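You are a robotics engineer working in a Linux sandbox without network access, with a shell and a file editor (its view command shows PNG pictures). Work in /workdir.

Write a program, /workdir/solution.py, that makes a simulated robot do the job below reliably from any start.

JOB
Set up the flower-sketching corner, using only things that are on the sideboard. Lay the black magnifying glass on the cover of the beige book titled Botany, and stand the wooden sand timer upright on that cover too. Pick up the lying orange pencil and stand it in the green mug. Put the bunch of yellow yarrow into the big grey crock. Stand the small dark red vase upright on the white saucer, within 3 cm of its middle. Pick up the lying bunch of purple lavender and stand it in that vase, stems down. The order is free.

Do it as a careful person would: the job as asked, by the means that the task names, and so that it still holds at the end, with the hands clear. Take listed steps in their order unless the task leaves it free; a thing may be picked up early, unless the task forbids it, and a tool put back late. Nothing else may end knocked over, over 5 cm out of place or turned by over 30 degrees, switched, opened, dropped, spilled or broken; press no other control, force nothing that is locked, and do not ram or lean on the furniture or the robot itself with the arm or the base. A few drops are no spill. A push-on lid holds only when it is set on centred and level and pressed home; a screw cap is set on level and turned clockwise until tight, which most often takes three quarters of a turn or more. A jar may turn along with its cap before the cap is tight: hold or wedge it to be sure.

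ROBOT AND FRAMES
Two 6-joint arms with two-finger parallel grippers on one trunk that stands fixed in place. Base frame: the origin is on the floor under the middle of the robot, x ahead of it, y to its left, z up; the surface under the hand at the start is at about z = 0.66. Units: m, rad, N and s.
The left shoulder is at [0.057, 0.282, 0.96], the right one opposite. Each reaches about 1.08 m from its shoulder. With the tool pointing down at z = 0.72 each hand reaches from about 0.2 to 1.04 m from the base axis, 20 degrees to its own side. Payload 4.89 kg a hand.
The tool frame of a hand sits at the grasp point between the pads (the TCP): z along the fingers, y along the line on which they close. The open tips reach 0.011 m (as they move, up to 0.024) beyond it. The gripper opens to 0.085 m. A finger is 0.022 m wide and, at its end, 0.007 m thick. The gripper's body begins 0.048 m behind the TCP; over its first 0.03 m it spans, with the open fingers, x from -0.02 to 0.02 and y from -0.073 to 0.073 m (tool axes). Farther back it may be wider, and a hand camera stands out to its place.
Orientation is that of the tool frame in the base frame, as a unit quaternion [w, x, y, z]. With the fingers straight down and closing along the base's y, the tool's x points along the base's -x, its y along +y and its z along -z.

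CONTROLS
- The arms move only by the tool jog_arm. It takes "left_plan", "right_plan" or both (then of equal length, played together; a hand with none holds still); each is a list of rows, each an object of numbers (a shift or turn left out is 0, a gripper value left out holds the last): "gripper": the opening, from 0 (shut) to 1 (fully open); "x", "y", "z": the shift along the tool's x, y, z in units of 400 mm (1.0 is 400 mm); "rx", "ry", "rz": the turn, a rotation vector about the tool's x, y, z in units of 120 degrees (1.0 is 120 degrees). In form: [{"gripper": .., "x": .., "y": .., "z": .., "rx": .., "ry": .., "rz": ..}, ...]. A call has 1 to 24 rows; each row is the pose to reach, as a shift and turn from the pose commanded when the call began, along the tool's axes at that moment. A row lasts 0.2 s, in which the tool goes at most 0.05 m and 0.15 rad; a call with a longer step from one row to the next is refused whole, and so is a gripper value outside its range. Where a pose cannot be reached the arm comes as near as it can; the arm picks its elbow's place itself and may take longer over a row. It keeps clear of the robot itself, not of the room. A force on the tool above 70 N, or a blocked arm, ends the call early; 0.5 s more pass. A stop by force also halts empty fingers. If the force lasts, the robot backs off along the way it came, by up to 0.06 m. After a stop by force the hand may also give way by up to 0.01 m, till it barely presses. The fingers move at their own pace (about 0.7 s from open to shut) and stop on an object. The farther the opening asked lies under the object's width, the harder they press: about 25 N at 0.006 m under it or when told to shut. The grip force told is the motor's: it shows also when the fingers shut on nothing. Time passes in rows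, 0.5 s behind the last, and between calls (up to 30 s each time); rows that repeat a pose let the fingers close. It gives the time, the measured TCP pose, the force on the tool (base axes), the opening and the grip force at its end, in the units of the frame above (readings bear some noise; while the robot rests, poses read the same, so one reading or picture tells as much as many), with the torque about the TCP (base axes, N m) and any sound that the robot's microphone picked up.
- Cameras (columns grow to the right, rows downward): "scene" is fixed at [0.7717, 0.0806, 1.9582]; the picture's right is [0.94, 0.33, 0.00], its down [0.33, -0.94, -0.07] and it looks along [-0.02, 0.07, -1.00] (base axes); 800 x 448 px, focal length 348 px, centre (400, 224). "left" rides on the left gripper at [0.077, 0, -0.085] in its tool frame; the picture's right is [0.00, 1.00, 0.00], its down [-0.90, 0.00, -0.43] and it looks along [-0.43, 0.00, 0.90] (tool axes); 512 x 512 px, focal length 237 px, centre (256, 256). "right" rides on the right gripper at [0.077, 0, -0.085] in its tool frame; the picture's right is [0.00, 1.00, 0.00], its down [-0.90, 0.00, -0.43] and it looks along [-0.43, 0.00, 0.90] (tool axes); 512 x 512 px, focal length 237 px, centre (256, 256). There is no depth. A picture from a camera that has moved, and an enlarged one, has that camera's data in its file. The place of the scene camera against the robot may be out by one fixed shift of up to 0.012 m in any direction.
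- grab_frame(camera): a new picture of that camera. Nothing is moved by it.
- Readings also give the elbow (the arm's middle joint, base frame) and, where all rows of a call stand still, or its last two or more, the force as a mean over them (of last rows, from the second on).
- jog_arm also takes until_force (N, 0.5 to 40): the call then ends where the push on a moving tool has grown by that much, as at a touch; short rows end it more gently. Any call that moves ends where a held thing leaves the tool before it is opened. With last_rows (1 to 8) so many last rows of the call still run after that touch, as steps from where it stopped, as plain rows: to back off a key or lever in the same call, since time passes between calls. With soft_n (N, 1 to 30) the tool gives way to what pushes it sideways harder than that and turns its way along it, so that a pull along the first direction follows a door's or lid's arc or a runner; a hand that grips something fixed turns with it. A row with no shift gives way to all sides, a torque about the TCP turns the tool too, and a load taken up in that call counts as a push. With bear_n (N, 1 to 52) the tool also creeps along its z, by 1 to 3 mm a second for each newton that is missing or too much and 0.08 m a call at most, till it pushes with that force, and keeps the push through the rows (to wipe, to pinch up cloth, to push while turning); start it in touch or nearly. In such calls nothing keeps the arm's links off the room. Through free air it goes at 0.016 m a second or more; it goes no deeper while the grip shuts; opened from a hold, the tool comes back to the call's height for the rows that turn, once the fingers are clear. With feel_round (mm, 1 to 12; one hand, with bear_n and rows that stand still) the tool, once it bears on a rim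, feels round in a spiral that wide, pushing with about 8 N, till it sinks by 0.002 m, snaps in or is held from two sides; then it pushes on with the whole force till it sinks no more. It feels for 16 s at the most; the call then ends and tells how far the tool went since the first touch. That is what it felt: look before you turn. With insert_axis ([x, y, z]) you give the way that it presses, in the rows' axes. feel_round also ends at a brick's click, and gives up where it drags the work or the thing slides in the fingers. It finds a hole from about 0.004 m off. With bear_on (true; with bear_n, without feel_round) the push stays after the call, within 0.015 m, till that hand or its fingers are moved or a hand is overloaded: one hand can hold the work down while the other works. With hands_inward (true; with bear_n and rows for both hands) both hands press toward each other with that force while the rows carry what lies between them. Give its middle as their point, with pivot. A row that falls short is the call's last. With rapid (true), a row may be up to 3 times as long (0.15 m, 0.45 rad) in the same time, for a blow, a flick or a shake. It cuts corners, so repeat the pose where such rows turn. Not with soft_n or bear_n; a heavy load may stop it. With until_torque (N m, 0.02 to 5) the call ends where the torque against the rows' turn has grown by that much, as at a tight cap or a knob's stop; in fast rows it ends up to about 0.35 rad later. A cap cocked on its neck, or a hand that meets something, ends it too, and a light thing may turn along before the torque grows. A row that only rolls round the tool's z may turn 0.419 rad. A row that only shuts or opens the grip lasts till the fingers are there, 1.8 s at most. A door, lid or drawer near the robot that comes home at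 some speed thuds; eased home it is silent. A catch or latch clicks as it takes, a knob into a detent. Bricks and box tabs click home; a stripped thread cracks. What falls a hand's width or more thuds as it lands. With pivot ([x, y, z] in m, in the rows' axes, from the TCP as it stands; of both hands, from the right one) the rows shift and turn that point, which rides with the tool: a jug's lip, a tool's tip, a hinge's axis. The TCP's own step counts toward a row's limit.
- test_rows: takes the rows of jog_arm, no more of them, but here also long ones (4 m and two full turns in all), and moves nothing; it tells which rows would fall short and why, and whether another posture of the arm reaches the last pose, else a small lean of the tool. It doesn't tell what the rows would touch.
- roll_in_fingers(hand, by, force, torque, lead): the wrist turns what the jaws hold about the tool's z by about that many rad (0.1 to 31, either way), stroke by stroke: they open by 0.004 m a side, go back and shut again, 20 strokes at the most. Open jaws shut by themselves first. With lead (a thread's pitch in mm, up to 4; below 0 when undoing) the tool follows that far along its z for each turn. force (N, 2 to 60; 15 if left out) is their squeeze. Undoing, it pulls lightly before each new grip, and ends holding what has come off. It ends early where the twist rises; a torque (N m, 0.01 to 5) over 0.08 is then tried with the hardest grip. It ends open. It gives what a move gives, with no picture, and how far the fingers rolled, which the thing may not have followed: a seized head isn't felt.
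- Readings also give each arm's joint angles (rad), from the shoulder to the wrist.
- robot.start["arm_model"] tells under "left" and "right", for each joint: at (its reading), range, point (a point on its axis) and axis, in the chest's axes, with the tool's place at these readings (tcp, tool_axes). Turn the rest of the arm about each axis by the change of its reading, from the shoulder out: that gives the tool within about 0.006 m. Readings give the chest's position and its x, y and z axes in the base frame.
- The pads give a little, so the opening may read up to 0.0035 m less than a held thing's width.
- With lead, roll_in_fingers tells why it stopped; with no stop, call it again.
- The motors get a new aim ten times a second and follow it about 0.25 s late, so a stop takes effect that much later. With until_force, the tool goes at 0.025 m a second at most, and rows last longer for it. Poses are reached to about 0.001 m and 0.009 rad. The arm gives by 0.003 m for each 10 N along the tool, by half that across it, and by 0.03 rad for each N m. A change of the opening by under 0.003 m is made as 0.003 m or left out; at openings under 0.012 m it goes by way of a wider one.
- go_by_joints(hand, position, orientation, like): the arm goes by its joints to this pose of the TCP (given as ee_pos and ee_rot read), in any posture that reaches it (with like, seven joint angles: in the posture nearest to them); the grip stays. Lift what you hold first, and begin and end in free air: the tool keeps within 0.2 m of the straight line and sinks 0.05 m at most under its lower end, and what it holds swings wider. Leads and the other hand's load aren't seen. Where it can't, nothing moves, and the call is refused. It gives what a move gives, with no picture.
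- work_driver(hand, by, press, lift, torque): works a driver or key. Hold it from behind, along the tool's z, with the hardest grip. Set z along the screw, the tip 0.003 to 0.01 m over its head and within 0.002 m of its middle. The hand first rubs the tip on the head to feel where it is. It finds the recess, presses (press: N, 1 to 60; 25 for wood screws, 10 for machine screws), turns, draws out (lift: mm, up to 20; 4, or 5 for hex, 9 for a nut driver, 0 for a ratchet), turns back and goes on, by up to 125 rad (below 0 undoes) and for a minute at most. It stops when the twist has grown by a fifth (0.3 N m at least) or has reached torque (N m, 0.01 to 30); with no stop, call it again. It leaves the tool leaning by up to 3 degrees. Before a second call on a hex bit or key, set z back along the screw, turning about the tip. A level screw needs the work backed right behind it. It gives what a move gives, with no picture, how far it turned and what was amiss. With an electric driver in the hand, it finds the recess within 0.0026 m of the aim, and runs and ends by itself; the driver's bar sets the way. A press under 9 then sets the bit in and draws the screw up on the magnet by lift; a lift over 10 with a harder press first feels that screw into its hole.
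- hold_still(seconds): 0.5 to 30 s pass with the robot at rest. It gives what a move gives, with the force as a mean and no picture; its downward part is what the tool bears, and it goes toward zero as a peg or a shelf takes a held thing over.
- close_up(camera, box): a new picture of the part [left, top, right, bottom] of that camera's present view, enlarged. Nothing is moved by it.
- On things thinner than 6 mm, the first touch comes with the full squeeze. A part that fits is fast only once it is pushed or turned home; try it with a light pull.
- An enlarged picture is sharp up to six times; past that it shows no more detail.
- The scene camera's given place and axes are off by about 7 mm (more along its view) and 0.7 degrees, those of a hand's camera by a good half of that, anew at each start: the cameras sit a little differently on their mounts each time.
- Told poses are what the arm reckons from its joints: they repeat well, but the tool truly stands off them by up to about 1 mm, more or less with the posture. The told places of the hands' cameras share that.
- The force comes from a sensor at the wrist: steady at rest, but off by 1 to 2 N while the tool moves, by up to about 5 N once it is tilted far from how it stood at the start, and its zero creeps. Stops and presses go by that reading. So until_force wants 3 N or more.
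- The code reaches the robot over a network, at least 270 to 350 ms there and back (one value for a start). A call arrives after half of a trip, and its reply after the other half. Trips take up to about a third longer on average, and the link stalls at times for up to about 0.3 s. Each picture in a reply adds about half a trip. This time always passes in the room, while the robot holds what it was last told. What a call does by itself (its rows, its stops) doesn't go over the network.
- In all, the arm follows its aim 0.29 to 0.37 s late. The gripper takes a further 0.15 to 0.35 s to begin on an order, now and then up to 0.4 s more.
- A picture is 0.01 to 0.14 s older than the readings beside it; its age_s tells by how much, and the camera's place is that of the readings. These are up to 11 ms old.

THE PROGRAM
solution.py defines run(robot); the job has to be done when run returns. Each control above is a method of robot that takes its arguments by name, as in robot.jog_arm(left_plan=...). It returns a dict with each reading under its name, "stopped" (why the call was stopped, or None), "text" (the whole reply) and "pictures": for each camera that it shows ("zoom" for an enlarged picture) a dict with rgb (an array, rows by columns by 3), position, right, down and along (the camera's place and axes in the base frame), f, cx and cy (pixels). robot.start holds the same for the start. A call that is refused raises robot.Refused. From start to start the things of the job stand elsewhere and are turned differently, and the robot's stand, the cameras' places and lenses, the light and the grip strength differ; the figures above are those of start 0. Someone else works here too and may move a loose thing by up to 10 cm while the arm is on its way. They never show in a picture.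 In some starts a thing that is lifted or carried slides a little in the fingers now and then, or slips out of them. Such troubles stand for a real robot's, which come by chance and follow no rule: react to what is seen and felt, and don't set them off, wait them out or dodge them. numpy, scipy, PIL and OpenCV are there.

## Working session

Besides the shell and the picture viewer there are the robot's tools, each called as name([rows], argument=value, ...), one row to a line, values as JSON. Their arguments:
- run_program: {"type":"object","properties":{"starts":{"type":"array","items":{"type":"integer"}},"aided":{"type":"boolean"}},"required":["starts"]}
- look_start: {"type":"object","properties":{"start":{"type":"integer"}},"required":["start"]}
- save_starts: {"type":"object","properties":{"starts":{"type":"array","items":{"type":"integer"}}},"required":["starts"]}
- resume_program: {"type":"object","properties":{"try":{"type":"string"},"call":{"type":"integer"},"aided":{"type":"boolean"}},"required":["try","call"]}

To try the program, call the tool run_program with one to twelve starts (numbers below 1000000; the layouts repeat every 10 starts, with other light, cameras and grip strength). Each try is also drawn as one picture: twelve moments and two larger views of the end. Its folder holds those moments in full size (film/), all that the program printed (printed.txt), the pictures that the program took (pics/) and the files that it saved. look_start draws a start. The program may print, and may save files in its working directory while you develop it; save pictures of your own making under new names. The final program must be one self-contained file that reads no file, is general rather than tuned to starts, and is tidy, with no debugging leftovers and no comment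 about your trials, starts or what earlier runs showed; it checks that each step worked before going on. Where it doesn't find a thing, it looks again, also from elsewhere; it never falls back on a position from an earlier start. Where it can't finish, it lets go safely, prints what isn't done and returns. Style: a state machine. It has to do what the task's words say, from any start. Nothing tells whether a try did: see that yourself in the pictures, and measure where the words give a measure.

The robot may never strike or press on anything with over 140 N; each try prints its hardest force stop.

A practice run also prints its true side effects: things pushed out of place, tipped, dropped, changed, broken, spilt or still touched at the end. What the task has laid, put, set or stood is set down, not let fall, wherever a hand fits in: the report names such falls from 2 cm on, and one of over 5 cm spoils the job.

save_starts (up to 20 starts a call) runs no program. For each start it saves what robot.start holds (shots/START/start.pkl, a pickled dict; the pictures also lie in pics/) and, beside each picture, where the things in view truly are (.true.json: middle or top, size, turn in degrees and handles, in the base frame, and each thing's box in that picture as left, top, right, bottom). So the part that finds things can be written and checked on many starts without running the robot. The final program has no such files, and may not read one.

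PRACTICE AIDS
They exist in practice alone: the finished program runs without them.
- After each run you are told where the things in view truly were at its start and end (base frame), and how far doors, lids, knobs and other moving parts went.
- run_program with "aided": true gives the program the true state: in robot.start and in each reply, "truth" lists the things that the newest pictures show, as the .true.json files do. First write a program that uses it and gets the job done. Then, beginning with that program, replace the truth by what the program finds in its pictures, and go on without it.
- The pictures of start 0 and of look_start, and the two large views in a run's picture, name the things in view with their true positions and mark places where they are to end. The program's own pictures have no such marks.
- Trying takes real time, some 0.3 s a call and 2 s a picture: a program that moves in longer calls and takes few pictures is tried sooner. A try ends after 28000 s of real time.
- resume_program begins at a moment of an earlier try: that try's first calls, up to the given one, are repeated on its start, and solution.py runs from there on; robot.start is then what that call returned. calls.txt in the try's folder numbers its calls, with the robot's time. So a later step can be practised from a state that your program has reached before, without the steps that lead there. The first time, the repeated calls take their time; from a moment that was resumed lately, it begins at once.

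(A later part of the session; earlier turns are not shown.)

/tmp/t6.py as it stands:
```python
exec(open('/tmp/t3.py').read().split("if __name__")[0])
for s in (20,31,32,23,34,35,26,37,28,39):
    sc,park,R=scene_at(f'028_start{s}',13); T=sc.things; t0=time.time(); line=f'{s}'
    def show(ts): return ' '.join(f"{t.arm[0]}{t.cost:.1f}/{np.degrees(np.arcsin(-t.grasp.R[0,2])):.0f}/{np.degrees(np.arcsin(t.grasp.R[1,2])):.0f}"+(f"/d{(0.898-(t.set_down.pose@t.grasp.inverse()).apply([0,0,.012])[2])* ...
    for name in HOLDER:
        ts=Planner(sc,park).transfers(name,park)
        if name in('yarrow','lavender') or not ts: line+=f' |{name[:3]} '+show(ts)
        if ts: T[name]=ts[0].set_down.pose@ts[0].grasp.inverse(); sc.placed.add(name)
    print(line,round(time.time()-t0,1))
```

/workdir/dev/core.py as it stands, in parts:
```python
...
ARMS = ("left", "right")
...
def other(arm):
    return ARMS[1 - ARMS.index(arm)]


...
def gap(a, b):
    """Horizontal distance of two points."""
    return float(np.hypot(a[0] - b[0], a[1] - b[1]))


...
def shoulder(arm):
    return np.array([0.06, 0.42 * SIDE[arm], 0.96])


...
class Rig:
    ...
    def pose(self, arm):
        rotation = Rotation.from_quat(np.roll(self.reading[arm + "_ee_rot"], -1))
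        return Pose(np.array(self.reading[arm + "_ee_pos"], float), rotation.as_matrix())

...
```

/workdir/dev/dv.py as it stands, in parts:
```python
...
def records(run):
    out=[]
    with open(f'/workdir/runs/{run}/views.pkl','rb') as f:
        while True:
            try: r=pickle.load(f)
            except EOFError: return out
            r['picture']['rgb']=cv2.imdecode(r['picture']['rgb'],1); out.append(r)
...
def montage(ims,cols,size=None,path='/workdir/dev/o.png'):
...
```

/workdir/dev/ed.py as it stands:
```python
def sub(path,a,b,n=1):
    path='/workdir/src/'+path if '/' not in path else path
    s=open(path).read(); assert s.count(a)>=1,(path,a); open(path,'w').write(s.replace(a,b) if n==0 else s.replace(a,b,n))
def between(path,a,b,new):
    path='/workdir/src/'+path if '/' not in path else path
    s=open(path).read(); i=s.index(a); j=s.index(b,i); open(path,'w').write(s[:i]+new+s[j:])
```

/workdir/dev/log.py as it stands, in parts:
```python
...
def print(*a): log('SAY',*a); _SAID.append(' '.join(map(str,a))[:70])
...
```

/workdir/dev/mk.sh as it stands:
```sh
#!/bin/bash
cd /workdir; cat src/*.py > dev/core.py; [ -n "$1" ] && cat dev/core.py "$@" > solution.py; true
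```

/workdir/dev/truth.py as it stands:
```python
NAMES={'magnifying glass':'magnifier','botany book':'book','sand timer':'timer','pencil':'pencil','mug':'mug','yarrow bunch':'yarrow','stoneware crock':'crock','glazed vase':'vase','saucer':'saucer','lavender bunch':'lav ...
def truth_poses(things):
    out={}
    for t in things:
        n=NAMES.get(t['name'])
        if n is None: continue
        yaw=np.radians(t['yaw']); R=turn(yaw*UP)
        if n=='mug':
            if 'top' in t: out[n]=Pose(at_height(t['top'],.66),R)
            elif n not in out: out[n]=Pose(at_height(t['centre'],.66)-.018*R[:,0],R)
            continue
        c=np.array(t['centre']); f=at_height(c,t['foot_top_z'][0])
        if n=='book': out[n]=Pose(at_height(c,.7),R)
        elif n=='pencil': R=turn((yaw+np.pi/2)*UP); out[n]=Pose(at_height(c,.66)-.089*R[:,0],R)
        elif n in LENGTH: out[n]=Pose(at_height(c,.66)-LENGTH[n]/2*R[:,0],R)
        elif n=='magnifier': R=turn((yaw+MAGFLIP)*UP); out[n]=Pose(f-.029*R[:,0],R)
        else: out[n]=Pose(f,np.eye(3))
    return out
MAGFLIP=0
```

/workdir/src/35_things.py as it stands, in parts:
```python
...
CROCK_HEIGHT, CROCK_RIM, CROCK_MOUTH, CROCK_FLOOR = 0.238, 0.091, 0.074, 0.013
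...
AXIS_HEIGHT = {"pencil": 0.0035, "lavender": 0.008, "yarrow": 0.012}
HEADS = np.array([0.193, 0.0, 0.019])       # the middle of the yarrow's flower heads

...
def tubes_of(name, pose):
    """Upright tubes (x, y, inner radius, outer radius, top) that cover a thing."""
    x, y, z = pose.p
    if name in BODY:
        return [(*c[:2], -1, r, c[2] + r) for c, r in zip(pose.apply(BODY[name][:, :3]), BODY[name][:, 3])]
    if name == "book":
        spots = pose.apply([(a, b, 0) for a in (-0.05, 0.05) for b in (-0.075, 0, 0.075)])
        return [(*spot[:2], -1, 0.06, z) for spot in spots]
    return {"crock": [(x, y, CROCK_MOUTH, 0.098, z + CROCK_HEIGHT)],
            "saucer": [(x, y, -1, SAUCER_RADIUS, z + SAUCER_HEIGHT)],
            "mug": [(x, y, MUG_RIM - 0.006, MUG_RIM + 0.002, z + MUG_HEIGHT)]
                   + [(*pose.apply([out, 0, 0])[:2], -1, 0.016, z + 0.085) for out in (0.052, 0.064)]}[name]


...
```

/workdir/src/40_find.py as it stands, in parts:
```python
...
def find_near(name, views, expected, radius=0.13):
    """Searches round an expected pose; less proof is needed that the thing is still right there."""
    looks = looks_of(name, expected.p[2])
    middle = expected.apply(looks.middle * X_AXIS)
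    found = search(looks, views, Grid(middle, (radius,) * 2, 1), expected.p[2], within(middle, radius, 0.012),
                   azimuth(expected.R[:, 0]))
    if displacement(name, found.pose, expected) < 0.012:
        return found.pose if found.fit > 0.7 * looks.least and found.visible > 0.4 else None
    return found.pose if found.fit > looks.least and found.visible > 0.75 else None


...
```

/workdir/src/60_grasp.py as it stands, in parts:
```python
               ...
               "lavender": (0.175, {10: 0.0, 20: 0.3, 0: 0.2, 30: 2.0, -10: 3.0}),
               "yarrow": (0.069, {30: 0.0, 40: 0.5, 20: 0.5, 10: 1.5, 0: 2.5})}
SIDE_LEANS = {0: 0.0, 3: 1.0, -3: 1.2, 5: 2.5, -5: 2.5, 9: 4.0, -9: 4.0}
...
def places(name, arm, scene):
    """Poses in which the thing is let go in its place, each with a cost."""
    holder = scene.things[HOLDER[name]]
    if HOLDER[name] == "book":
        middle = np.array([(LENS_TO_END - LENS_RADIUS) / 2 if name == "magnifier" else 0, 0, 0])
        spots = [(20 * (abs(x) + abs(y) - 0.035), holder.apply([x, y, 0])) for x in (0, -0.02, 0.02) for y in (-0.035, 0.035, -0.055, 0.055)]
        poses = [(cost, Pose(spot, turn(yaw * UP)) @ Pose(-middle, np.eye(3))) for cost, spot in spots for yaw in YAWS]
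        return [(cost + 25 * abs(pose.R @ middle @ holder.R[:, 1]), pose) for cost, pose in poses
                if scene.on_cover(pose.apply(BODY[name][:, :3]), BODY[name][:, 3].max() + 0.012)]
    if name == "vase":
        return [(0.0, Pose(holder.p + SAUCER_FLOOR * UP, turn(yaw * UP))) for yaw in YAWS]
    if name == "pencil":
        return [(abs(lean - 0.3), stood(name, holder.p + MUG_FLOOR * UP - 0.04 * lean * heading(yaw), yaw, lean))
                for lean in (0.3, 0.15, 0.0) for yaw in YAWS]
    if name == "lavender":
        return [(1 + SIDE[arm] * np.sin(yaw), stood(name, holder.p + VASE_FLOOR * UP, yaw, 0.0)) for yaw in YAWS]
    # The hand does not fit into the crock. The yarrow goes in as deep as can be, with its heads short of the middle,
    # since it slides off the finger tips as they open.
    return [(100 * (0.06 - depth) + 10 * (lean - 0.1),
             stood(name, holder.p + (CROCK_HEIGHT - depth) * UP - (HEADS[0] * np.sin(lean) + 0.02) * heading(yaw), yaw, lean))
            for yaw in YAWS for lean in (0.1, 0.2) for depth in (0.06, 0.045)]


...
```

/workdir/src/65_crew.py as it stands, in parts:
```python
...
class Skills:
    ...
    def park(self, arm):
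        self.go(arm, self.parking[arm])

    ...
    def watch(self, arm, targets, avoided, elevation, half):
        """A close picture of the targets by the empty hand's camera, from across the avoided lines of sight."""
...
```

```bash
cd /workdir; python3 - <<'E'
exec(open('dev/ed.py').read())
sub('40_find.py','''        return found.pose if found.fit > 0.7 * looks.least and found.visible > 0.4 else None
''','''        still_there = found.fit > 0.7 * looks.least and found.visible > 0.4
        return (expected if name == "crock" else found.pose) if still_there else None
''')
sub('35_things.py','HEADS = np.array([0.193, 0.0, 0.019])  ','HEADS = np.array([0.193, -0.005, 0.02])')
sub('60_grasp.py','100 * (0.06 - depth)','100 * (0.05 - depth)')
sub('60_grasp.py','for depth in (0.06, 0.045)','for depth in (0.05, 0.04)')
sub('60_grasp.py','{30: 0.0, 40: 0.5, 20: 0.5, 10: 1.5, 0: 2.5}','{40: 0.0, 30: 0.3, 20: 1.0, 10: 2.0, 0: 3.0}')
sub('35_things.py','[(x, y, CROCK_MOUTH, 0.098, z + CROCK_HEIGHT)]','[(x, y, CROCK_MOUTH - 0.003, 0.1, z + CROCK_HEIGHT + 0.002)]')
E
bash dev/mk.sh dev/truth.py dev/log.py; python3 /tmp/t6.py; cat dev/sum.sh; for s in 54 62; do grep -B14 -A22 "pencil is not where" runs/075_start$s/log.txt | cut -c1-150 | tail -42; done
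```

```text
20 |yar l3.2/40/0/d50l0.10 r3.4/40/0/d50l0.10 |lav l2.5/10/0 l3.0/20/0 2.8
31 |yar l2.9/40/0/d50l0.10 r3.3/40/0/d50l0.10 |lav l3.3/10/0 r3.6/10/0 2.0
32 |yar l3.3/40/0/d50l0.10 r3.4/40/0/d50l0.10 |lav l1.8/10/0 l1.8/20/0 2.7
23 |yar l3.1/40/0/d50l0.10 l3.3/30/0/d50l0.10 |lav r2.7/20/0 r2.9/10/0 2.3
34 |yar l3.0/40/0/d50l0.10 r3.3/40/0/d50l0.10 |lav l1.8/20/0 r2.4/20/0 2.4
35 |yar l3.6/30/0/d50l0.10 r3.7/30/0/d50l0.10 |lav l2.1/10/0 l2.2/20/0 3.1
26 |yar l3.0/40/0/d50l0.10 r3.3/40/0/d50l0.10 |lav r2.3/20/0 l2.4/20/0 2.1
37 |yar l3.1/40/0/d50l0.10 l3.3/30/0/d50l0.10 |lav r2.7/20/0 r2.8/10/0 2.2
28 |yar l3.0/40/0/d50l0.10 r3.3/40/0/d50l0.10 |lav r8.3/-0/3 r8.9/-0/5 1.7
39 |yar l2.9/40/0/d50l0.10 r3.3/40/0/d50l0.10 |lav r2.7/20/0 r2.8/10/0 2.2
#!/bin/bash
# one paragraph per start of a batch
for d in /workdir/runs/$1_*; do r=$(basename $d); echo -n "${r#*start}: "; W=400 /workdir/dev/lg.sh $r | grep -e SAY -e 'ODD' -e 'hang ' -e ' lower ' -e 'holds' -e Traceback | grep -v 'row 1 .*left the tool' | sed -E -e 's/^ ?[0-9.]+ (lower|hang)/\1/' -e 's/lower \(\(([-0-9.]+)\).*/L\1/' -e 's/hang ([0-9]) shift in tool \[ ?([^]]*)\] turn ([0-9.]+) eyes.*/H\1[\2]\3/' -e "s/jog_arm //" -e 's/stopped in row/row/' -e 's/; the commanded.*//' -e 's/the held thing left the tool/LEFT/' | cut -c1-90 | tr '\n' ' '; echo; done
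 462.6    ODD 229 jog_arm ['stopped in row 4 (right hand): the force on the tool changed by as much as was asked']
 464.3     holds (True, 0.0073, 41.2)
 464.3    ODD 230 jog_arm ['stopped in row 5 (right hand): the force on the tool changed by as much as was asked']
 466.2     holds (True, 0.0073, 41.3)
 466.2     lower (np.float64(0.0076), array([0.7, 1. , 3.4]), 0.0073, 41.3)
 466.2     see mug #72x1 0.60/0.72 [0.479 0.409 0.66 ] -157 match_in_place
 468.8     grip r 25.3: 25.2/0.0
 470.9   end set_down ([0.488, 0.426, 0.74], 149.0, 145) cpu 0.3
 470.9 CHECK pencil call 233
 470.9     area orange scene #75 0.0
 474.6     grip r 85.0: 85.3/0.1
 474.6     aim_camera False
 474.6     aim_camera False
 474.6   end check ([0.488, 0.426, 0.74], 149.0, 145) cpu 0.3
 474.6 SAY check: the pencil is not where it should be
 474.6 RECOVER pencil call 237
 475.9     grip r 85.3: 85.3/0.0
 475.9   end recover ([0.488, 0.426, 0.74], 149.0, 145) cpu 0.0
 475.9 SEARCH pencil call 238
 498.1     see pencil #79x4 0.34/1.00 [ 0.571 -0.35   0.66 ] 46 find_anywhere
 498.1     see pencil #79x4 0.33/1.00 [ 0.551 -0.338  0.7  ] 46 find_anywhere
 505.7     aim_camera True
 509.3     aim_camera True
 513.7     aim_camera True
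 513.7     see pencil #82x7 0.34/1.00 [ 0.571 -0.35   0.66 ] 46 find_anywhere
 513.7     see pencil #82x7 0.33/1.00 [ 0.551 -0.338  0.7  ] 46 find_anywhere
 526.1     aim_camera True
 529.7     aim_camera True
 534.1     aim_camera True
 534.1     see pencil #85x10 0.21/1.00 [ 0.576 -0.344  0.66 ] 46 find_anywhere
 534.1     see pencil #85x10 0.24/1.00 [ 0.551 -0.338  0.7  ] 46 find_anywhere
 534.1     area orange scene #87 2.1
 534.1   end search ([0.488, 0.426, 0.74], 149.0, 145) cpu 7.5
 534.1 CHOOSE pencil call 263
 534.1   plan pencil right flip 1.0 cost 3.6 lean 10 side -1.0 down [0.4682 0.4042 0.7866] cpu 0.0
 534.1 REVIEW pencil call 263
 543.1     see magnifier #89x1 0.70/1.00 [ 0.745 -0.315  0.7  ] 150 find_near
 390.9    ODD 194 jog_arm ['stopped in row 10 (right hand): the force on the tool changed by as much as was asked']
 393.6     holds (True, 0.0085, 40.7)
 393.6    ODD 195 jog_arm ['stopped in row 5 (right hand): the force on the tool changed by as much as was asked']
 395.4     holds (True, 0.0085, 40.4)
 395.4     lower (np.float64(0.003), array([ 1. ,  2.7, -2.2]), 0.0085, 40.4)
 395.4     see mug #59x1 0.58/0.70 [0.606 0.352 0.66 ] -64 match_in_place
 397.5     grip r 26.5: 26.6/0.1
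 399.6   end set_down ([0.623, 0.361, 0.739], -130.0, 144) cpu 0.3
 399.6 CHECK pencil call 198
 399.6     area orange scene #62 0.0
 402.8     grip r 85.0: 85.1/0.0
 402.8     aim_camera False
 402.8     aim_camera False
 402.8   end check ([0.623, 0.361, 0.739], -130.0, 144) cpu 5.4
 402.8 SAY check: the pencil is not where it should be
 402.8 RECOVER pencil call 202
 409.0     grip r 85.1: 85.1/0.1
 409.0   end recover ([0.623, 0.361, 0.739], -130.0, 144) cpu 0.0
 409.0 SEARCH pencil call 203
 429.8     see pencil #66x4 0.27/1.00 [0.576 0.34  0.66 ] 66 find_anywhere
 429.8     see pencil #66x4 0.27/1.00 [0.57  0.281 0.7  ] 66 find_anywhere
 436.9     aim_camera True
 440.2     aim_camera True
 444.4     aim_camera True
 444.4     see pencil #69x7 0.18/1.00 [ 0.733 -0.048  0.66 ] -43 find_anywhere
 444.4     see pencil #69x7 0.18/1.00 [ 0.744 -0.053  0.7  ] -44 find_anywhere
 456.0     aim_camera True
 458.8     aim_camera True
 462.9     aim_camera True
 462.9     see pencil #72x10 0.16/1.00 [0.569 0.325 0.66 ] 66 find_anywhere
 462.9     see pencil #72x10 0.16/1.00 [0.572 0.284 0.7  ] 66 find_anywhere
 462.9     area orange scene #74 2.5
 462.9   end search ([0.623, 0.361, 0.739], -130.0, 144) cpu 8.8
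 462.9 CHOOSE pencil call 228
 462.9   plan pencil right flip 1.0 cost 2.7 lean 0 side -1.0 down [0.6059 0.3567 0.7821] cpu 0.0
 462.9 REVIEW pencil call 228
 472.4     see magnifier #76x1 0.64/1.00 [ 0.765 -0.284  0.7  ] -31 find_near
```

```bash
cd /workdir; python3 - <<'E'
exec(open('dev/ed.py').read())
between('65_crew.py','''        free, avoided = [arm for arm in ARMS if arm not in self.held], []''','''    def relocate''','''        free, avoided = [arm for arm in ARMS if arm not in self.held], []
        if not free:
            return
        watcher = arm if arm in free else min(free, key=lambda arm: gap(shoulder(arm), point))
        if other(watcher) in free:
            self.park(other(watcher))
        for _ in range(2):
            for view in self.watch(watcher, [point], avoided, 0.92, 0.22):
                avoided.append(view.pose.p - point)
                yield view

''')
E
bash dev/mk.sh dev/truth.py dev/log.py; ls runs/075_start68; ls runs/075_start68/film | head -20; tail -12 runs/075_start68/log.txt | cut -c1-150; cat runs/075_start68/printed.txt | cut -c1-600
```

```text
calls.txt
film
film.png
log.txt
pics
printed.txt
scene.pkl
solution.py
views.pkl
00_0s.png
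01_26s.png
02_85s.png
03_111s.png
04_154s.png
05_197s.png
06_280s.png
07_336s.png
08_442s.png
09_540s.png
10_581s.png
11_585s.png
 562.4 CHECK pencil call 274
 562.4     area orange scene #81 0.9
 562.4   end check ([0.409, 0.42, 0.733], -28.0, 37) cpu 0.1
 562.4 CHOOSE pencil call 277
 562.4   plan pencil right flip 1.0 cost 3.1 lean 0 side -1.0 down [0.4415 0.4756 0.7821] cpu 0.0
 562.4 REVIEW pencil call 277
 576.8     see magnifier #83x1 0.75/1.00 [ 0.813 -0.313  0.7  ] 150 find_near
 576.8     see timer2 #85x1 0.54/1.00 [ 0.831 -0.245  0.7  ] -30 find_near
 576.8     area yellow scene #87 15.0
 576.8     area purple scene #89 7.4
 576.8     area orange scene #91 2.0
 584.7   end review ([0.409, 0.42, 0.733], -28.0, 37) cpu 1.1
carry: stopped in row 8 (right hand): the held thing left the tool; th | grasp: the fingers did not close on the thing as expected
```

run_program(starts=[120,121,122,123,124,125,126,127,128,129,138,136], aided=true)

```text
start 120: the program ran to its end; ended at 462 s after 212 calls; force stops 0; side effects: none; picture: runs/079_start120/film.png
truly, at the start (base frame, m): magnifying glass middle [0.772, 0.004, 0.664], turned 54.0 degrees; botany book middle [0.773, -0.237, 0.696], turned -36.0 degrees; sand timer middle [0.727, 0.198, 0.7], turned 89.0 degrees; pencil middle [0.276, 0.162, 0.664], turned 45.0 degrees; mug top [0.371, 0.572, 0.667], turned -111.0 degrees; yarrow bunch middle [0.435, 0.211, 0.678], turned -49.0 degrees; stoneware crock middle [0.969, -0.066, 0.779], turned 126.0 degrees; glazed vase middle [0.616, 0.067, 0.715], turned 80.0 degrees; saucer middle [0.489, -0.094, 0.669], turned -133.0 degrees; lavender bunch middle [0.525, 0.402, 0.671], turned 161.0 degrees
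truly, at the end (base frame, m): magnifying glass middle [0.794, -0.209, 0.704], turned -30.0 degrees; botany book middle [0.773, -0.237, 0.696], turned -36.0 degrees; sand timer middle [0.755, -0.266, 0.74], turned 60.0 degrees; pencil middle [0.361, 0.588, 0.739], turned -180.0 degrees; mug top [0.371, 0.572, 0.667], turned -111.0 degrees; yarrow bunch middle [0.973, -0.075, 0.756], turned 30.0 degrees; stoneware crock middle [0.969, -0.066, 0.779], turned 126.0 degrees; glazed vase middle [0.488, -0.094, 0.72], turned 67.0 degrees; saucer middle [0.489, -0.094, 0.669], turned -133.0 degrees; lavender bunch middle [0.487, -0.089, 0.779], turned -52.0 degrees; red vase top [0.488, -0.094, 0.67], turned 67.0 degrees
truly, parts that move: right sideboard door turns from 0 (shut) to 100 (open) degrees: 0 at the start, 0 to 0 on the way, 0 at the end; middle sideboard door turns from 0 (shut) to 100 (open) degrees: 0 at the start, 0 to 0 on the way, 0 at the end

start 121: the program ran to its end; ended at 489 s after 240 calls; force stops 0; side effects: none; picture: runs/079_start121/film.png
truly, at the start (base frame, m): magnifying glass middle [0.595, -0.245, 0.664], turned 53.0 degrees; botany book middle [0.773, -0.308, 0.696], turned -36.0 degrees; sand timer middle [0.749, 0.071, 0.7], turned 141.0 degrees; pencil middle [0.276, 0.091, 0.664], turned 45.0 degrees; mug top [0.484, 0.394, 0.667], turned -175.0 degrees; yarrow bunch middle [0.435, 0.14, 0.678], turned -49.0 degrees; stoneware crock middle [0.902, -0.113, 0.779], turned -45.0 degrees; glazed vase middle [0.791, 0.004, 0.715], turned -107.0 degrees; saucer middle [0.504, -0.127, 0.669], turned 92.0 degrees; lavender bunch middle [0.6, 0.255, 0.671], turned 138.0 degrees
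truly, at the end (base frame, m): magnifying glass middle [0.753, -0.336, 0.704], turned -30.0 degrees; botany book middle [0.773, -0.308, 0.696], turned -36.0 degrees; sand timer middle [0.794, -0.281, 0.74], turned 130.0 degrees; pencil middle [0.5, 0.409, 0.742], turned 44.0 degrees; mug top [0.484, 0.394, 0.667], turned -175.0 degrees; yarrow bunch middle [0.893, -0.122, 0.757], turned -31.0 degrees; stoneware crock middle [0.902, -0.113, 0.779], turned -45.0 degrees; glazed vase middle [0.506, -0.128, 0.72], turned -106.0 degrees; saucer middle [0.504, -0.127, 0.669], turned 93.0 degrees; lavender bunch middle [0.507, -0.134, 0.777], turned 135.0 degrees; red vase top [0.506, -0.128, 0.67], turned -106.0 degrees
truly, parts that move: right sideboard door turns from 0 (shut) to 100 (open) degrees: 0 at the start, 0 to 0 on the way, 0 at the end; middle sideboard door turns from 0 (shut) to 100 (open) degrees: 0 at the start, 0 to 0 on the way, 0 at the end
carry: stopped in row 14 (left hand): the held thing left the tool; th

start 122: the program ran to its end; ended at 420 s after 205 calls; force stops 0; side effects: none; picture: runs/079_start122/film.png
truly, at the start (base frame, m): magnifying glass middle [0.609, -0.114, 0.664], turned 29.0 degrees; botany book middle [0.809, -0.272, 0.696], turned -36.0 degrees; sand timer middle [0.742, 0.152, 0.7], turned -59.0 degrees; pencil middle [0.312, 0.127, 0.664], turned 45.0 degrees; mug top [0.604, 0.356, 0.667], turned 152.0 degrees; yarrow bunch middle [0.471, 0.176, 0.678], turned -49.0 degrees; stoneware crock middle [0.989, -0.078, 0.779], turned 47.0 degrees; glazed vase middle [0.7, 0.021, 0.715], turned 92.0 degrees; saucer middle [0.545, -0.01, 0.669], turned -45.0 degrees; lavender bunch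 middle [0.582, 0.224, 0.671], turned -45.0 degrees
truly, at the end (base frame, m): magnifying glass middle [0.788, -0.3, 0.704], turned -30.0 degrees; botany book middle [0.809, -0.272, 0.696], turned -36.0 degrees; sand timer middle [0.832, -0.244, 0.74], turned -89.0 degrees; pencil middle [0.615, 0.371, 0.741], turned 135.0 degrees; mug top [0.604, 0.356, 0.667], turned 152.0 degrees; yarrow bunch middle [0.981, -0.082, 0.746], turned -160.0 degrees; stoneware crock middle [0.989, -0.078, 0.779], turned 47.0 degrees; glazed vase middle [0.544, -0.01, 0.72], turned 91.0 degrees; saucer middle [0.545, -0.01, 0.669], turned -45.0 degrees; lavender bunch middle [0.541, -0.003, 0.779], turned 11.0 degrees; red vase top [0.544, -0.01, 0.67], turned 91.0 degrees
truly, parts that move: middle sideboard door turns from 0 (shut) to 100 (open) degrees: 0 at the start, 0 to 0 on the way, 0 at the end

start 123: the program ran to its end; ended at 406 s after 199 calls; force stops 0; side effects: none; picture: runs/079_start123/film.png
truly, at the start (base frame, m): magnifying glass middle [0.676, -0.169, 0.664], turned -132.0 degrees; botany book middle [0.809, -0.343, 0.696], turned -36.0 degrees; sand timer middle [0.652, -0.033, 0.7], turned -114.0 degrees; pencil middle [0.312, 0.056, 0.664], turned 45.0 degrees; mug top [0.452, 0.363, 0.667], turned 151.0 degrees; yarrow bunch middle [0.471, 0.105, 0.678], turned -49.0 degrees; stoneware crock middle [0.938, -0.148, 0.779], turned -45.0 degrees; glazed vase middle [0.779, 0.105, 0.715], turned 58.0 degrees; saucer middle [0.503, -0.156, 0.669], turned -63.0 degrees; lavender bunch middle [0.624, 0.198, 0.671], turned 127.0 degrees; red vase top [0.779, 0.105, 0.665], turned 58.0 degrees
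truly, at the end (base frame, m): magnifying glass middle [0.788, -0.373, 0.704], turned 150.0 degrees; botany book middle [0.809, -0.343, 0.696], turned -36.0 degrees; sand timer middle [0.83, -0.317, 0.74], turned -129.0 degrees; pencil middle [0.436, 0.378, 0.742], turned -34.0 degrees; mug top [0.452, 0.363, 0.667], turned 151.0 degrees; yarrow bunch middle [0.945, -0.138, 0.761], turned -88.0 degrees; stoneware crock middle [0.938, -0.148, 0.779], turned -45.0 degrees; glazed vase middle [0.499, -0.159, 0.72], turned 43.0 degrees; saucer middle [0.503, -0.156, 0.669], turned -63.0 degrees; lavender bunch middle [0.499, -0.166, 0.778], turned 171.0 degrees; red vase top [0.499, -0.159, 0.67], turned 43.0 degrees
truly, parts that move: right sideboard door turns from 0 (shut) to 100 (open) degrees: 0 at the start, 0 to 0 on the way, 0 at the end; middle sideboard door turns from 0 (shut) to 100 (open) degrees: 0 at the start, 0 to 0 on the way, 0 at the end

start 124: the program ran to its end; ended at 453 s after 235 calls; force stops 0; side effects: none; picture: runs/079_start124/film.png
truly, at the start (base frame, m): magnifying glass middle [0.525, -0.178, 0.664], turned 170.0 degrees; botany book middle [0.738, -0.272, 0.696], turned -36.0 degrees; sand timer middle [0.791, 0.07, 0.7], turned 2.0 degrees; pencil middle [0.241, 0.127, 0.664], turned 45.0 degrees; mug top [0.476, 0.414, 0.667], turned -138.0 degrees; yarrow bunch middle [0.4, 0.176, 0.678], turned -49.0 degrees; stoneware crock middle [0.867, -0.077, 0.779], turned -45.0 degrees; glazed vase middle [0.636, 0.108, 0.715], turned 106.0 degrees; saucer middle [0.541, 0.005, 0.669], turned -64.0 degrees; lavender bunch middle [0.518, 0.228, 0.671], turned -52.0 degrees
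truly, at the end (base frame, m): magnifying glass middle [0.718, -0.301, 0.704], turned 150.0 degrees; botany book middle [0.738, -0.272, 0.696], turned -36.0 degrees; sand timer middle [0.761, -0.245, 0.74], turned -20.0 degrees; pencil middle [0.491, 0.423, 0.74], turned 117.0 degrees; yarrow bunch middle [0.863, -0.081, 0.756], turned -16.0 degrees; stoneware crock middle [0.867, -0.077, 0.779], turned -45.0 degrees; glazed vase middle [0.54, 0.005, 0.72], turned 106.0 degrees; saucer middle [0.541, 0.005, 0.669], turned -64.0 degrees; lavender bunch middle [0.536, 0.009, 0.78], turned -171.0 degrees; red vase top [0.54, 0.005, 0.67], turned 106.0 degrees
truly, parts that move: right sideboard door turns from 0 (shut) to 100 (open) degrees: 0 at the start, 0 to 0 on the way, 0 at the end; middle sideboard door turns from 0 (shut) to 100 (open) degrees: 0 at the start, 0 to 0 on the way, 0 at the end
grasp: the magnifier has been moved

start 125: the program ran to its end; ended at 465 s after 234 calls; force stops 0; side effects: none; picture: runs/079_start125/film.png
truly, at the start (base frame, m): magnifying glass middle [0.42, -0.177, 0.664], turned -146.0 degrees; botany book middle [0.479, -0.415, 0.696], turned -81.0 degrees; sand timer middle [0.699, -0.134, 0.7], turned -176.0 degrees; pencil middle [0.41, 0.219, 0.664], turned 0.0 degrees; mug top [0.768, 0.438, 0.667], turned 170.0 degrees; yarrow bunch middle [0.557, 0.141, 0.678], turned -94.0 degrees; stoneware crock middle [0.708, -0.368, 0.779], turned -90.0 degrees; glazed vase middle [0.597, -0.21, 0.715], turned 13.0 degrees; saucer middle [0.575, -0.063, 0.669], turned 164.0 degrees; lavender bunch middle [0.764, 0.052, 0.671], turned 115.0 degrees
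truly, at the end (base frame, m): magnifying glass middle [0.513, -0.408, 0.704], turned 105.0 degrees; botany book middle [0.479, -0.415, 0.696], turned -81.0 degrees; sand timer middle [0.445, -0.42, 0.74], turned 155.0 degrees; pencil middle [0.783, 0.426, 0.739], turned 112.0 degrees; mug top [0.768, 0.438, 0.667], turned 170.0 degrees; yarrow bunch middle [0.695, -0.377, 0.758], turned -44.0 degrees; stoneware crock middle [0.708, -0.368, 0.779], turned -90.0 degrees; glazed vase middle [0.574, -0.062, 0.72], turned 23.0 degrees; saucer middle [0.575, -0.063, 0.669], turned 164.0 degrees; lavender bunch middle [0.571, -0.058, 0.781], turned -96.0 degrees; red vase top [0.574, -0.062, 0.67], turned 23.0 degrees
truly, parts that move: middle sideboard door turns from 0 (shut) to 100 (open) degrees: 0 at the start, 0 to 0 on the way, 0 at the end
grasp: stopped in row 4 (right hand): the held thing left the tool; th

start 126: the program ran to its end; ended at 435 s after 216 calls; force stops 0; side effects: none; picture: runs/079_start126/film.png
truly, at the start (base frame, m): magnifying glass middle [0.467, -0.169, 0.664], turned 126.0 degrees; botany book middle [0.738, -0.272, 0.696], turned -36.0 degrees; sand timer middle [0.68, 0.204, 0.7], turned 46.0 degrees; pencil middle [0.241, 0.127, 0.664], turned 45.0 degrees; mug top [0.36, 0.435, 0.667], turned 14.0 degrees; yarrow bunch middle [0.4, 0.176, 0.678], turned -49.0 degrees; stoneware crock middle [0.867, -0.077, 0.779], turned -45.0 degrees; glazed vase middle [0.733, 0.033, 0.715], turned -32.0 degrees; saucer middle [0.525, -0.052, 0.669], turned -142.0 degrees; lavender bunch middle [0.535, 0.198, 0.671], turned 139.0 degrees; red vase top [0.733, 0.033, 0.665], turned -32.0 degrees
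truly, at the end (base frame, m): magnifying glass middle [0.718, -0.3, 0.704], turned 135.0 degrees; botany book middle [0.738, -0.272, 0.696], turned -36.0 degrees; sand timer middle [0.765, -0.245, 0.74], turned 17.0 degrees; pencil middle [0.356, 0.453, 0.739], turned 170.0 degrees; mug top [0.36, 0.435, 0.667], turned 14.0 degrees; yarrow bunch middle [0.867, -0.064, 0.745], turned 44.0 degrees; stoneware crock middle [0.867, -0.077, 0.779], turned -45.0 degrees; glazed vase middle [0.526, -0.051, 0.72], turned -33.0 degrees; saucer middle [0.525, -0.052, 0.669], turned -142.0 degrees; lavender bunch middle [0.529, -0.056, 0.781], turned 148.0 degrees; red vase top [0.526, -0.051, 0.67], turned -33.0 degrees
truly, parts that move: middle sideboard door turns from 0 (shut) to 100 (open) degrees: 0 at the start, 0 to 0 on the way, 0 at the end
grasp: the magnifier has been moved

start 127: the program ran to its end; ended at 416 s after 197 calls; force stops 0; side effects: none; picture: runs/079_start127/film.png
truly, at the start (base frame, m): magnifying glass middle [0.691, -0.131, 0.664], turned 42.0 degrees; botany book middle [0.809, -0.343, 0.696], turned -36.0 degrees; sand timer middle [0.569, -0.001, 0.7], turned 66.0 degrees; pencil middle [0.312, 0.056, 0.664], turned 45.0 degrees; mug top [0.429, 0.415, 0.667], turned -77.0 degrees; yarrow bunch middle [0.471, 0.105, 0.678], turned -49.0 degrees; stoneware crock middle [0.938, -0.148, 0.779], turned -45.0 degrees; glazed vase middle [0.747, 0.082, 0.715], turned -53.0 degrees; saucer middle [0.45, -0.11, 0.669], turned -65.0 degrees; lavender bunch middle [0.609, 0.2, 0.671], turned 125.0 degrees; red vase top [0.747, 0.082, 0.665], turned -53.0 degrees
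truly, at the end (base frame, m): magnifying glass middle [0.789, -0.372, 0.704], turned -30.0 degrees; botany book middle [0.809, -0.343, 0.696], turned -36.0 degrees; sand timer middle [0.83, -0.317, 0.74], turned 37.0 degrees; pencil middle [0.425, 0.434, 0.739], turned 163.0 degrees; yarrow bunch middle [0.961, -0.138, 0.76], turned -68.0 degrees; stoneware crock middle [0.938, -0.148, 0.779], turned -45.0 degrees; glazed vase middle [0.448, -0.11, 0.72], turned -54.0 degrees; saucer middle [0.45, -0.11, 0.669], turned -65.0 degrees; lavender bunch middle [0.452, -0.115, 0.783], turned 131.0 degrees; red vase top [0.448, -0.11, 0.67], turned -54.0 degrees
truly, parts that move: middle sideboard door turns from 0 (shut) to 100 (open) degrees: 0 at the start, 0 to 0 on the way, 0 at the end

start 128: the program ran to its end; ended at 435 s after 211 calls; force stops 0; side effects: none; picture: runs/079_start128/film.png
truly, at the start (base frame, m): magnifying glass middle [0.691, -0.126, 0.664], turned 154.0 degrees; botany book middle [0.809, -0.272, 0.696], turned -36.0 degrees; sand timer middle [0.879, 0.053, 0.7], turned 141.0 degrees; pencil middle [0.312, 0.127, 0.664], turned 45.0 degrees; mug top [0.443, 0.47, 0.667], turned 152.0 degrees; yarrow bunch middle [0.47, 0.176, 0.678], turned -49.0 degrees; stoneware crock middle [0.938, -0.077, 0.779], turned -45.0 degrees; glazed vase middle [0.788, 0.003, 0.715], turned 177.0 degrees; saucer middle [0.561, -0.022, 0.669], turned 129.0 degrees; lavender bunch middle [0.702, 0.225, 0.671], turned -25.0 degrees
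truly, at the end (base frame, m): magnifying glass middle [0.79, -0.301, 0.704], turned 150.0 degrees; botany book middle [0.809, -0.272, 0.696], turned -36.0 degrees; sand timer middle [0.831, -0.244, 0.74], turned 126.0 degrees; pencil middle [0.446, 0.491, 0.742], turned -83.0 degrees; mug top [0.443, 0.47, 0.667], turned 152.0 degrees; yarrow bunch middle [0.938, -0.089, 0.757], turned 8.0 degrees; stoneware crock middle [0.938, -0.077, 0.779], turned -45.0 degrees; glazed vase middle [0.56, -0.023, 0.72], turned 169.0 degrees; saucer middle [0.561, -0.022, 0.669], turned 129.0 degrees; lavender bunch middle [0.562, -0.03, 0.78], turned -167.0 degrees; red vase top [0.56, -0.023, 0.67], turned 169.0 degrees
truly, parts that move: right sideboard door turns from 0 (shut) to 100 (open) degrees: 0 at the start, 0 to 0 on the way, 0 at the end; middle sideboard door turns from 0 (shut) to 100 (open) degrees: 0 at the start, 0 to 0 on the way, 0 at the end

start 129: the program ran to its end; ended at 416 s after 218 calls; force stops 0; side effects: none; picture: runs/079_start129/film.png
truly, at the start (base frame, m): magnifying glass middle [0.431, -0.107, 0.664], turned 144.0 degrees; botany book middle [0.773, -0.308, 0.696], turned -36.0 degrees; sand timer middle [0.704, 0.071, 0.7], turned 149.0 degrees; pencil middle [0.276, 0.091, 0.664], turned 45.0 degrees; yarrow bunch middle [0.435, 0.14, 0.678], turned -49.0 degrees; stoneware crock middle [0.902, -0.113, 0.779], turned -45.0 degrees; glazed vase middle [0.775, -0.01, 0.715], turned -84.0 degrees; saucer middle [0.552, -0.066, 0.669], turned -48.0 degrees; lavender bunch middle [0.616, 0.25, 0.671], turned -76.0 degrees
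truly, at the end (base frame, m): magnifying glass middle [0.752, -0.339, 0.704], turned 135.0 degrees; botany book middle [0.773, -0.308, 0.696], turned -36.0 degrees; sand timer middle [0.796, -0.281, 0.74], turned 119.0 degrees; pencil middle [0.397, 0.462, 0.742], turned 13.0 degrees; yarrow bunch middle [0.899, -0.121, 0.757], turned -3.0 degrees; stoneware crock middle [0.902, -0.113, 0.779], turned -45.0 degrees; glazed vase middle [0.553, -0.065, 0.72], turned -90.0 degrees; saucer middle [0.552, -0.066, 0.669], turned -48.0 degrees; lavender bunch middle [0.552, -0.07, 0.782], turned -10.0 degrees; red vase top [0.553, -0.065, 0.67], turned -90.0 degrees
truly, parts that move: middle sideboard door turns from 0 (shut) to 100 (open) degrees: 0 at the start, 0 to 0 on the way, 0 at the end; right sideboard door turns from 0 (shut) to 100 (open) degrees: 0 at the start, 0 to 0 on the way, 0 at the end

start 138: the program ran to its end; ended at 478 s after 243 calls; force stops 0; side effects: none; picture: runs/079_start138/film.png
truly, at the start (base frame, m): magnifying glass middle [0.691, -0.126, 0.664], turned 154.0 degrees; botany book middle [0.809, -0.272, 0.696], turned -36.0 degrees; sand timer middle [0.879, 0.053, 0.7], turned 141.0 degrees; pencil middle [0.312, 0.127, 0.664], turned 45.0 degrees; mug top [0.443, 0.47, 0.667], turned 152.0 degrees; yarrow bunch middle [0.471, 0.176, 0.678], turned -49.0 degrees; stoneware crock middle [0.938, -0.077, 0.779], turned -45.0 degrees; glazed vase middle [0.788, 0.003, 0.715], turned 177.0 degrees; saucer middle [0.561, -0.022, 0.669], turned 129.0 degrees; lavender bunch middle [0.702, 0.225, 0.671], turned -25.0 degrees
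truly, at the end (base frame, m): magnifying glass middle [0.79, -0.301, 0.704], turned 150.0 degrees; botany book middle [0.809, -0.272, 0.696], turned -36.0 degrees; sand timer middle [0.828, -0.244, 0.74], turned 125.0 degrees; pencil middle [0.45, 0.491, 0.741], turned -24.0 degrees; yarrow bunch middle [0.939, -0.065, 0.746], turned 41.0 degrees; stoneware crock middle [0.938, -0.077, 0.779], turned -45.0 degrees; glazed vase middle [0.558, -0.021, 0.72], turned -180.0 degrees; saucer middle [0.561, -0.022, 0.669], turned 129.0 degrees; lavender bunch middle [0.554, -0.026, 0.779], turned 57.0 degrees; red vase top [0.558, -0.021, 0.67], turned -180.0 degrees
truly, parts that move: right sideboard door turns from 0 (shut) to 100 (open) degrees: 0 at the start, 0 to 0 on the way, 0 at the end; middle sideboard door turns from 0 (shut) to 100 (open) degrees: 0 at the start, 0 to 0 on the way, 0 at the end
carry: stopped in row 20 (right hand): the held thing left the tool; t

start 136: the program ran to its end; ended at 436 s after 210 calls; force stops 0; side effects: none; picture: runs/079_start136/film.png
truly, at the start (base frame, m): magnifying glass middle [0.467, -0.169, 0.664], turned 126.0 degrees; botany book middle [0.738, -0.272, 0.696], turned -36.0 degrees; sand timer middle [0.68, 0.204, 0.7], turned 46.0 degrees; pencil middle [0.241, 0.127, 0.664], turned 45.0 degrees; mug top [0.36, 0.435, 0.667], turned 14.0 degrees; yarrow bunch middle [0.4, 0.176, 0.678], turned -49.0 degrees; stoneware crock middle [0.867, -0.077, 0.779], turned -45.0 degrees; glazed vase middle [0.733, 0.033, 0.715], turned -32.0 degrees; saucer middle [0.525, -0.052, 0.669], turned -142.0 degrees; lavender bunch middle [0.535, 0.198, 0.671], turned 139.0 degrees
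truly, at the end (base frame, m): magnifying glass middle [0.717, -0.303, 0.704], turned 135.0 degrees; botany book middle [0.738, -0.272, 0.696], turned -36.0 degrees; sand timer middle [0.763, -0.247, 0.74], turned 17.0 degrees; pencil middle [0.354, 0.453, 0.739], turned -172.0 degrees; mug top [0.36, 0.435, 0.667], turned 14.0 degrees; yarrow bunch middle [0.888, -0.094, 0.76], turned -130.0 degrees; stoneware crock middle [0.867, -0.077, 0.779], turned -45.0 degrees; glazed vase middle [0.524, -0.051, 0.72], turned -33.0 degrees; saucer middle [0.525, -0.052, 0.669], turned -142.0 degrees; lavender bunch middle [0.527, -0.056, 0.78], turned 153.0 degrees; red vase top [0.524, -0.051, 0.67], turned -33.0 degrees
truly, parts that move: right sideboard door turns from 0 (shut) to 100 (open) degrees: 0 at the start, 0 to 0 on the way, 0 at the end; middle sideboard door turns from 0 (shut) to 100 (open) degrees: 0 at the start, 0 to 0 on the way, 0 at the end
```

```bash
cd /workdir; sed -n '/ALIGN pencil/,$p' runs/075_start68/log.txt | cut -c1-170 | head -30; python3 - <<'E'
exec(open('/workdir/dev/dv.py').read())
R=records('075_start68'); print({k:v.get('centre',v.get('top')) for k,v in R[-1]['truth'].items() if 'mug' in k or 'pencil' in k})
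idx=[k for k,r in enumerate(R) if r['name']=='pencil' and r['state'] in('align','set_down','check')]
print(idx,[R[k]['camera'] for k in idx])
montage([R[k]['picture']['rgb'] for k in idx+[91]],4,(450,400))
E
```

```text
 536.8 ALIGN pencil call 261
 536.8     aim_camera False
 536.8     holds (True, 0.0084, 36.7)
 536.8     see mug #73x1 0.37/0.46 [0.434 0.52  0.66 ] -40 find_near
 536.8     see mug #75x1 0.20/0.63 [0.327 0.46  0.66 ] -139 find_near
 536.8     see mug #75x2 0.40/0.44 [0.433 0.518 0.66 ] -40 find_near
 545.6     aim_camera True
 545.6     see mug #77x1 0.63/0.91 [0.441 0.474 0.66 ] 154 find_near
 548.8   end align ([0.437, 0.463, 0.826], -31.0, 26) cpu 5.4
 548.8 SET_DOWN pencil call 268
 554.6    ODD 270 jog_arm ['stopped in row 4 (right hand): the force on the tool changed by as much as was asked']
 556.5     holds (True, 0.008, 36.9)
 556.5    ODD 271 jog_arm ['stopped in row 2 (right hand): the force on the tool changed by as much as was asked']
 557.9     holds (True, 0.008, 36.8)
 557.9     lower (np.float64(0.0141), array([ 1.9, -1.7,  1.7]), 0.008, 36.8)
 557.9     see mug #78x1 0.59/0.45 [0.441 0.474 0.66 ] 154 match_in_place
 560.2     grip r 26.0: 26.2/0.1
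 562.4   end set_down ([0.409, 0.42, 0.733], -28.0, 37) cpu 0.3
 562.4 CHECK pencil call 274
 562.4     area orange scene #81 0.9
 562.4   end check ([0.409, 0.42, 0.733], -28.0, 37) cpu 0.1
 562.4 CHOOSE pencil call 277
 562.4   plan pencil right flip 1.0 cost 3.1 lean 0 side -1.0 down [0.4415 0.4756 0.7821] cpu 0.0
 562.4 REVIEW pencil call 277
 576.8     see magnifier #83x1 0.75/1.00 [ 0.813 -0.313  0.7  ] 150 find_near
 576.8     see timer2 #85x1 0.54/1.00 [ 0.831 -0.245  0.7  ] -30 find_near
 576.8     area yellow scene #87 15.0
 576.8     area purple scene #89 7.4
 576.8     area orange scene #91 2.0
 584.7   end review ([0.409, 0.42, 0.733], -28.0, 37) cpu 1.1
{'pencil': [0.409, 0.42, 0.733], 'mug': [0.428, 0.479, 0.707], 'mug/top': [0.443, 0.47, 0.667]}
[73, 74, 75, 76, 77, 78, 79, 80, 81] ['right', 'scene', 'scene', 'left', 'left', 'left', 'right', 'scene', 'scene']
```

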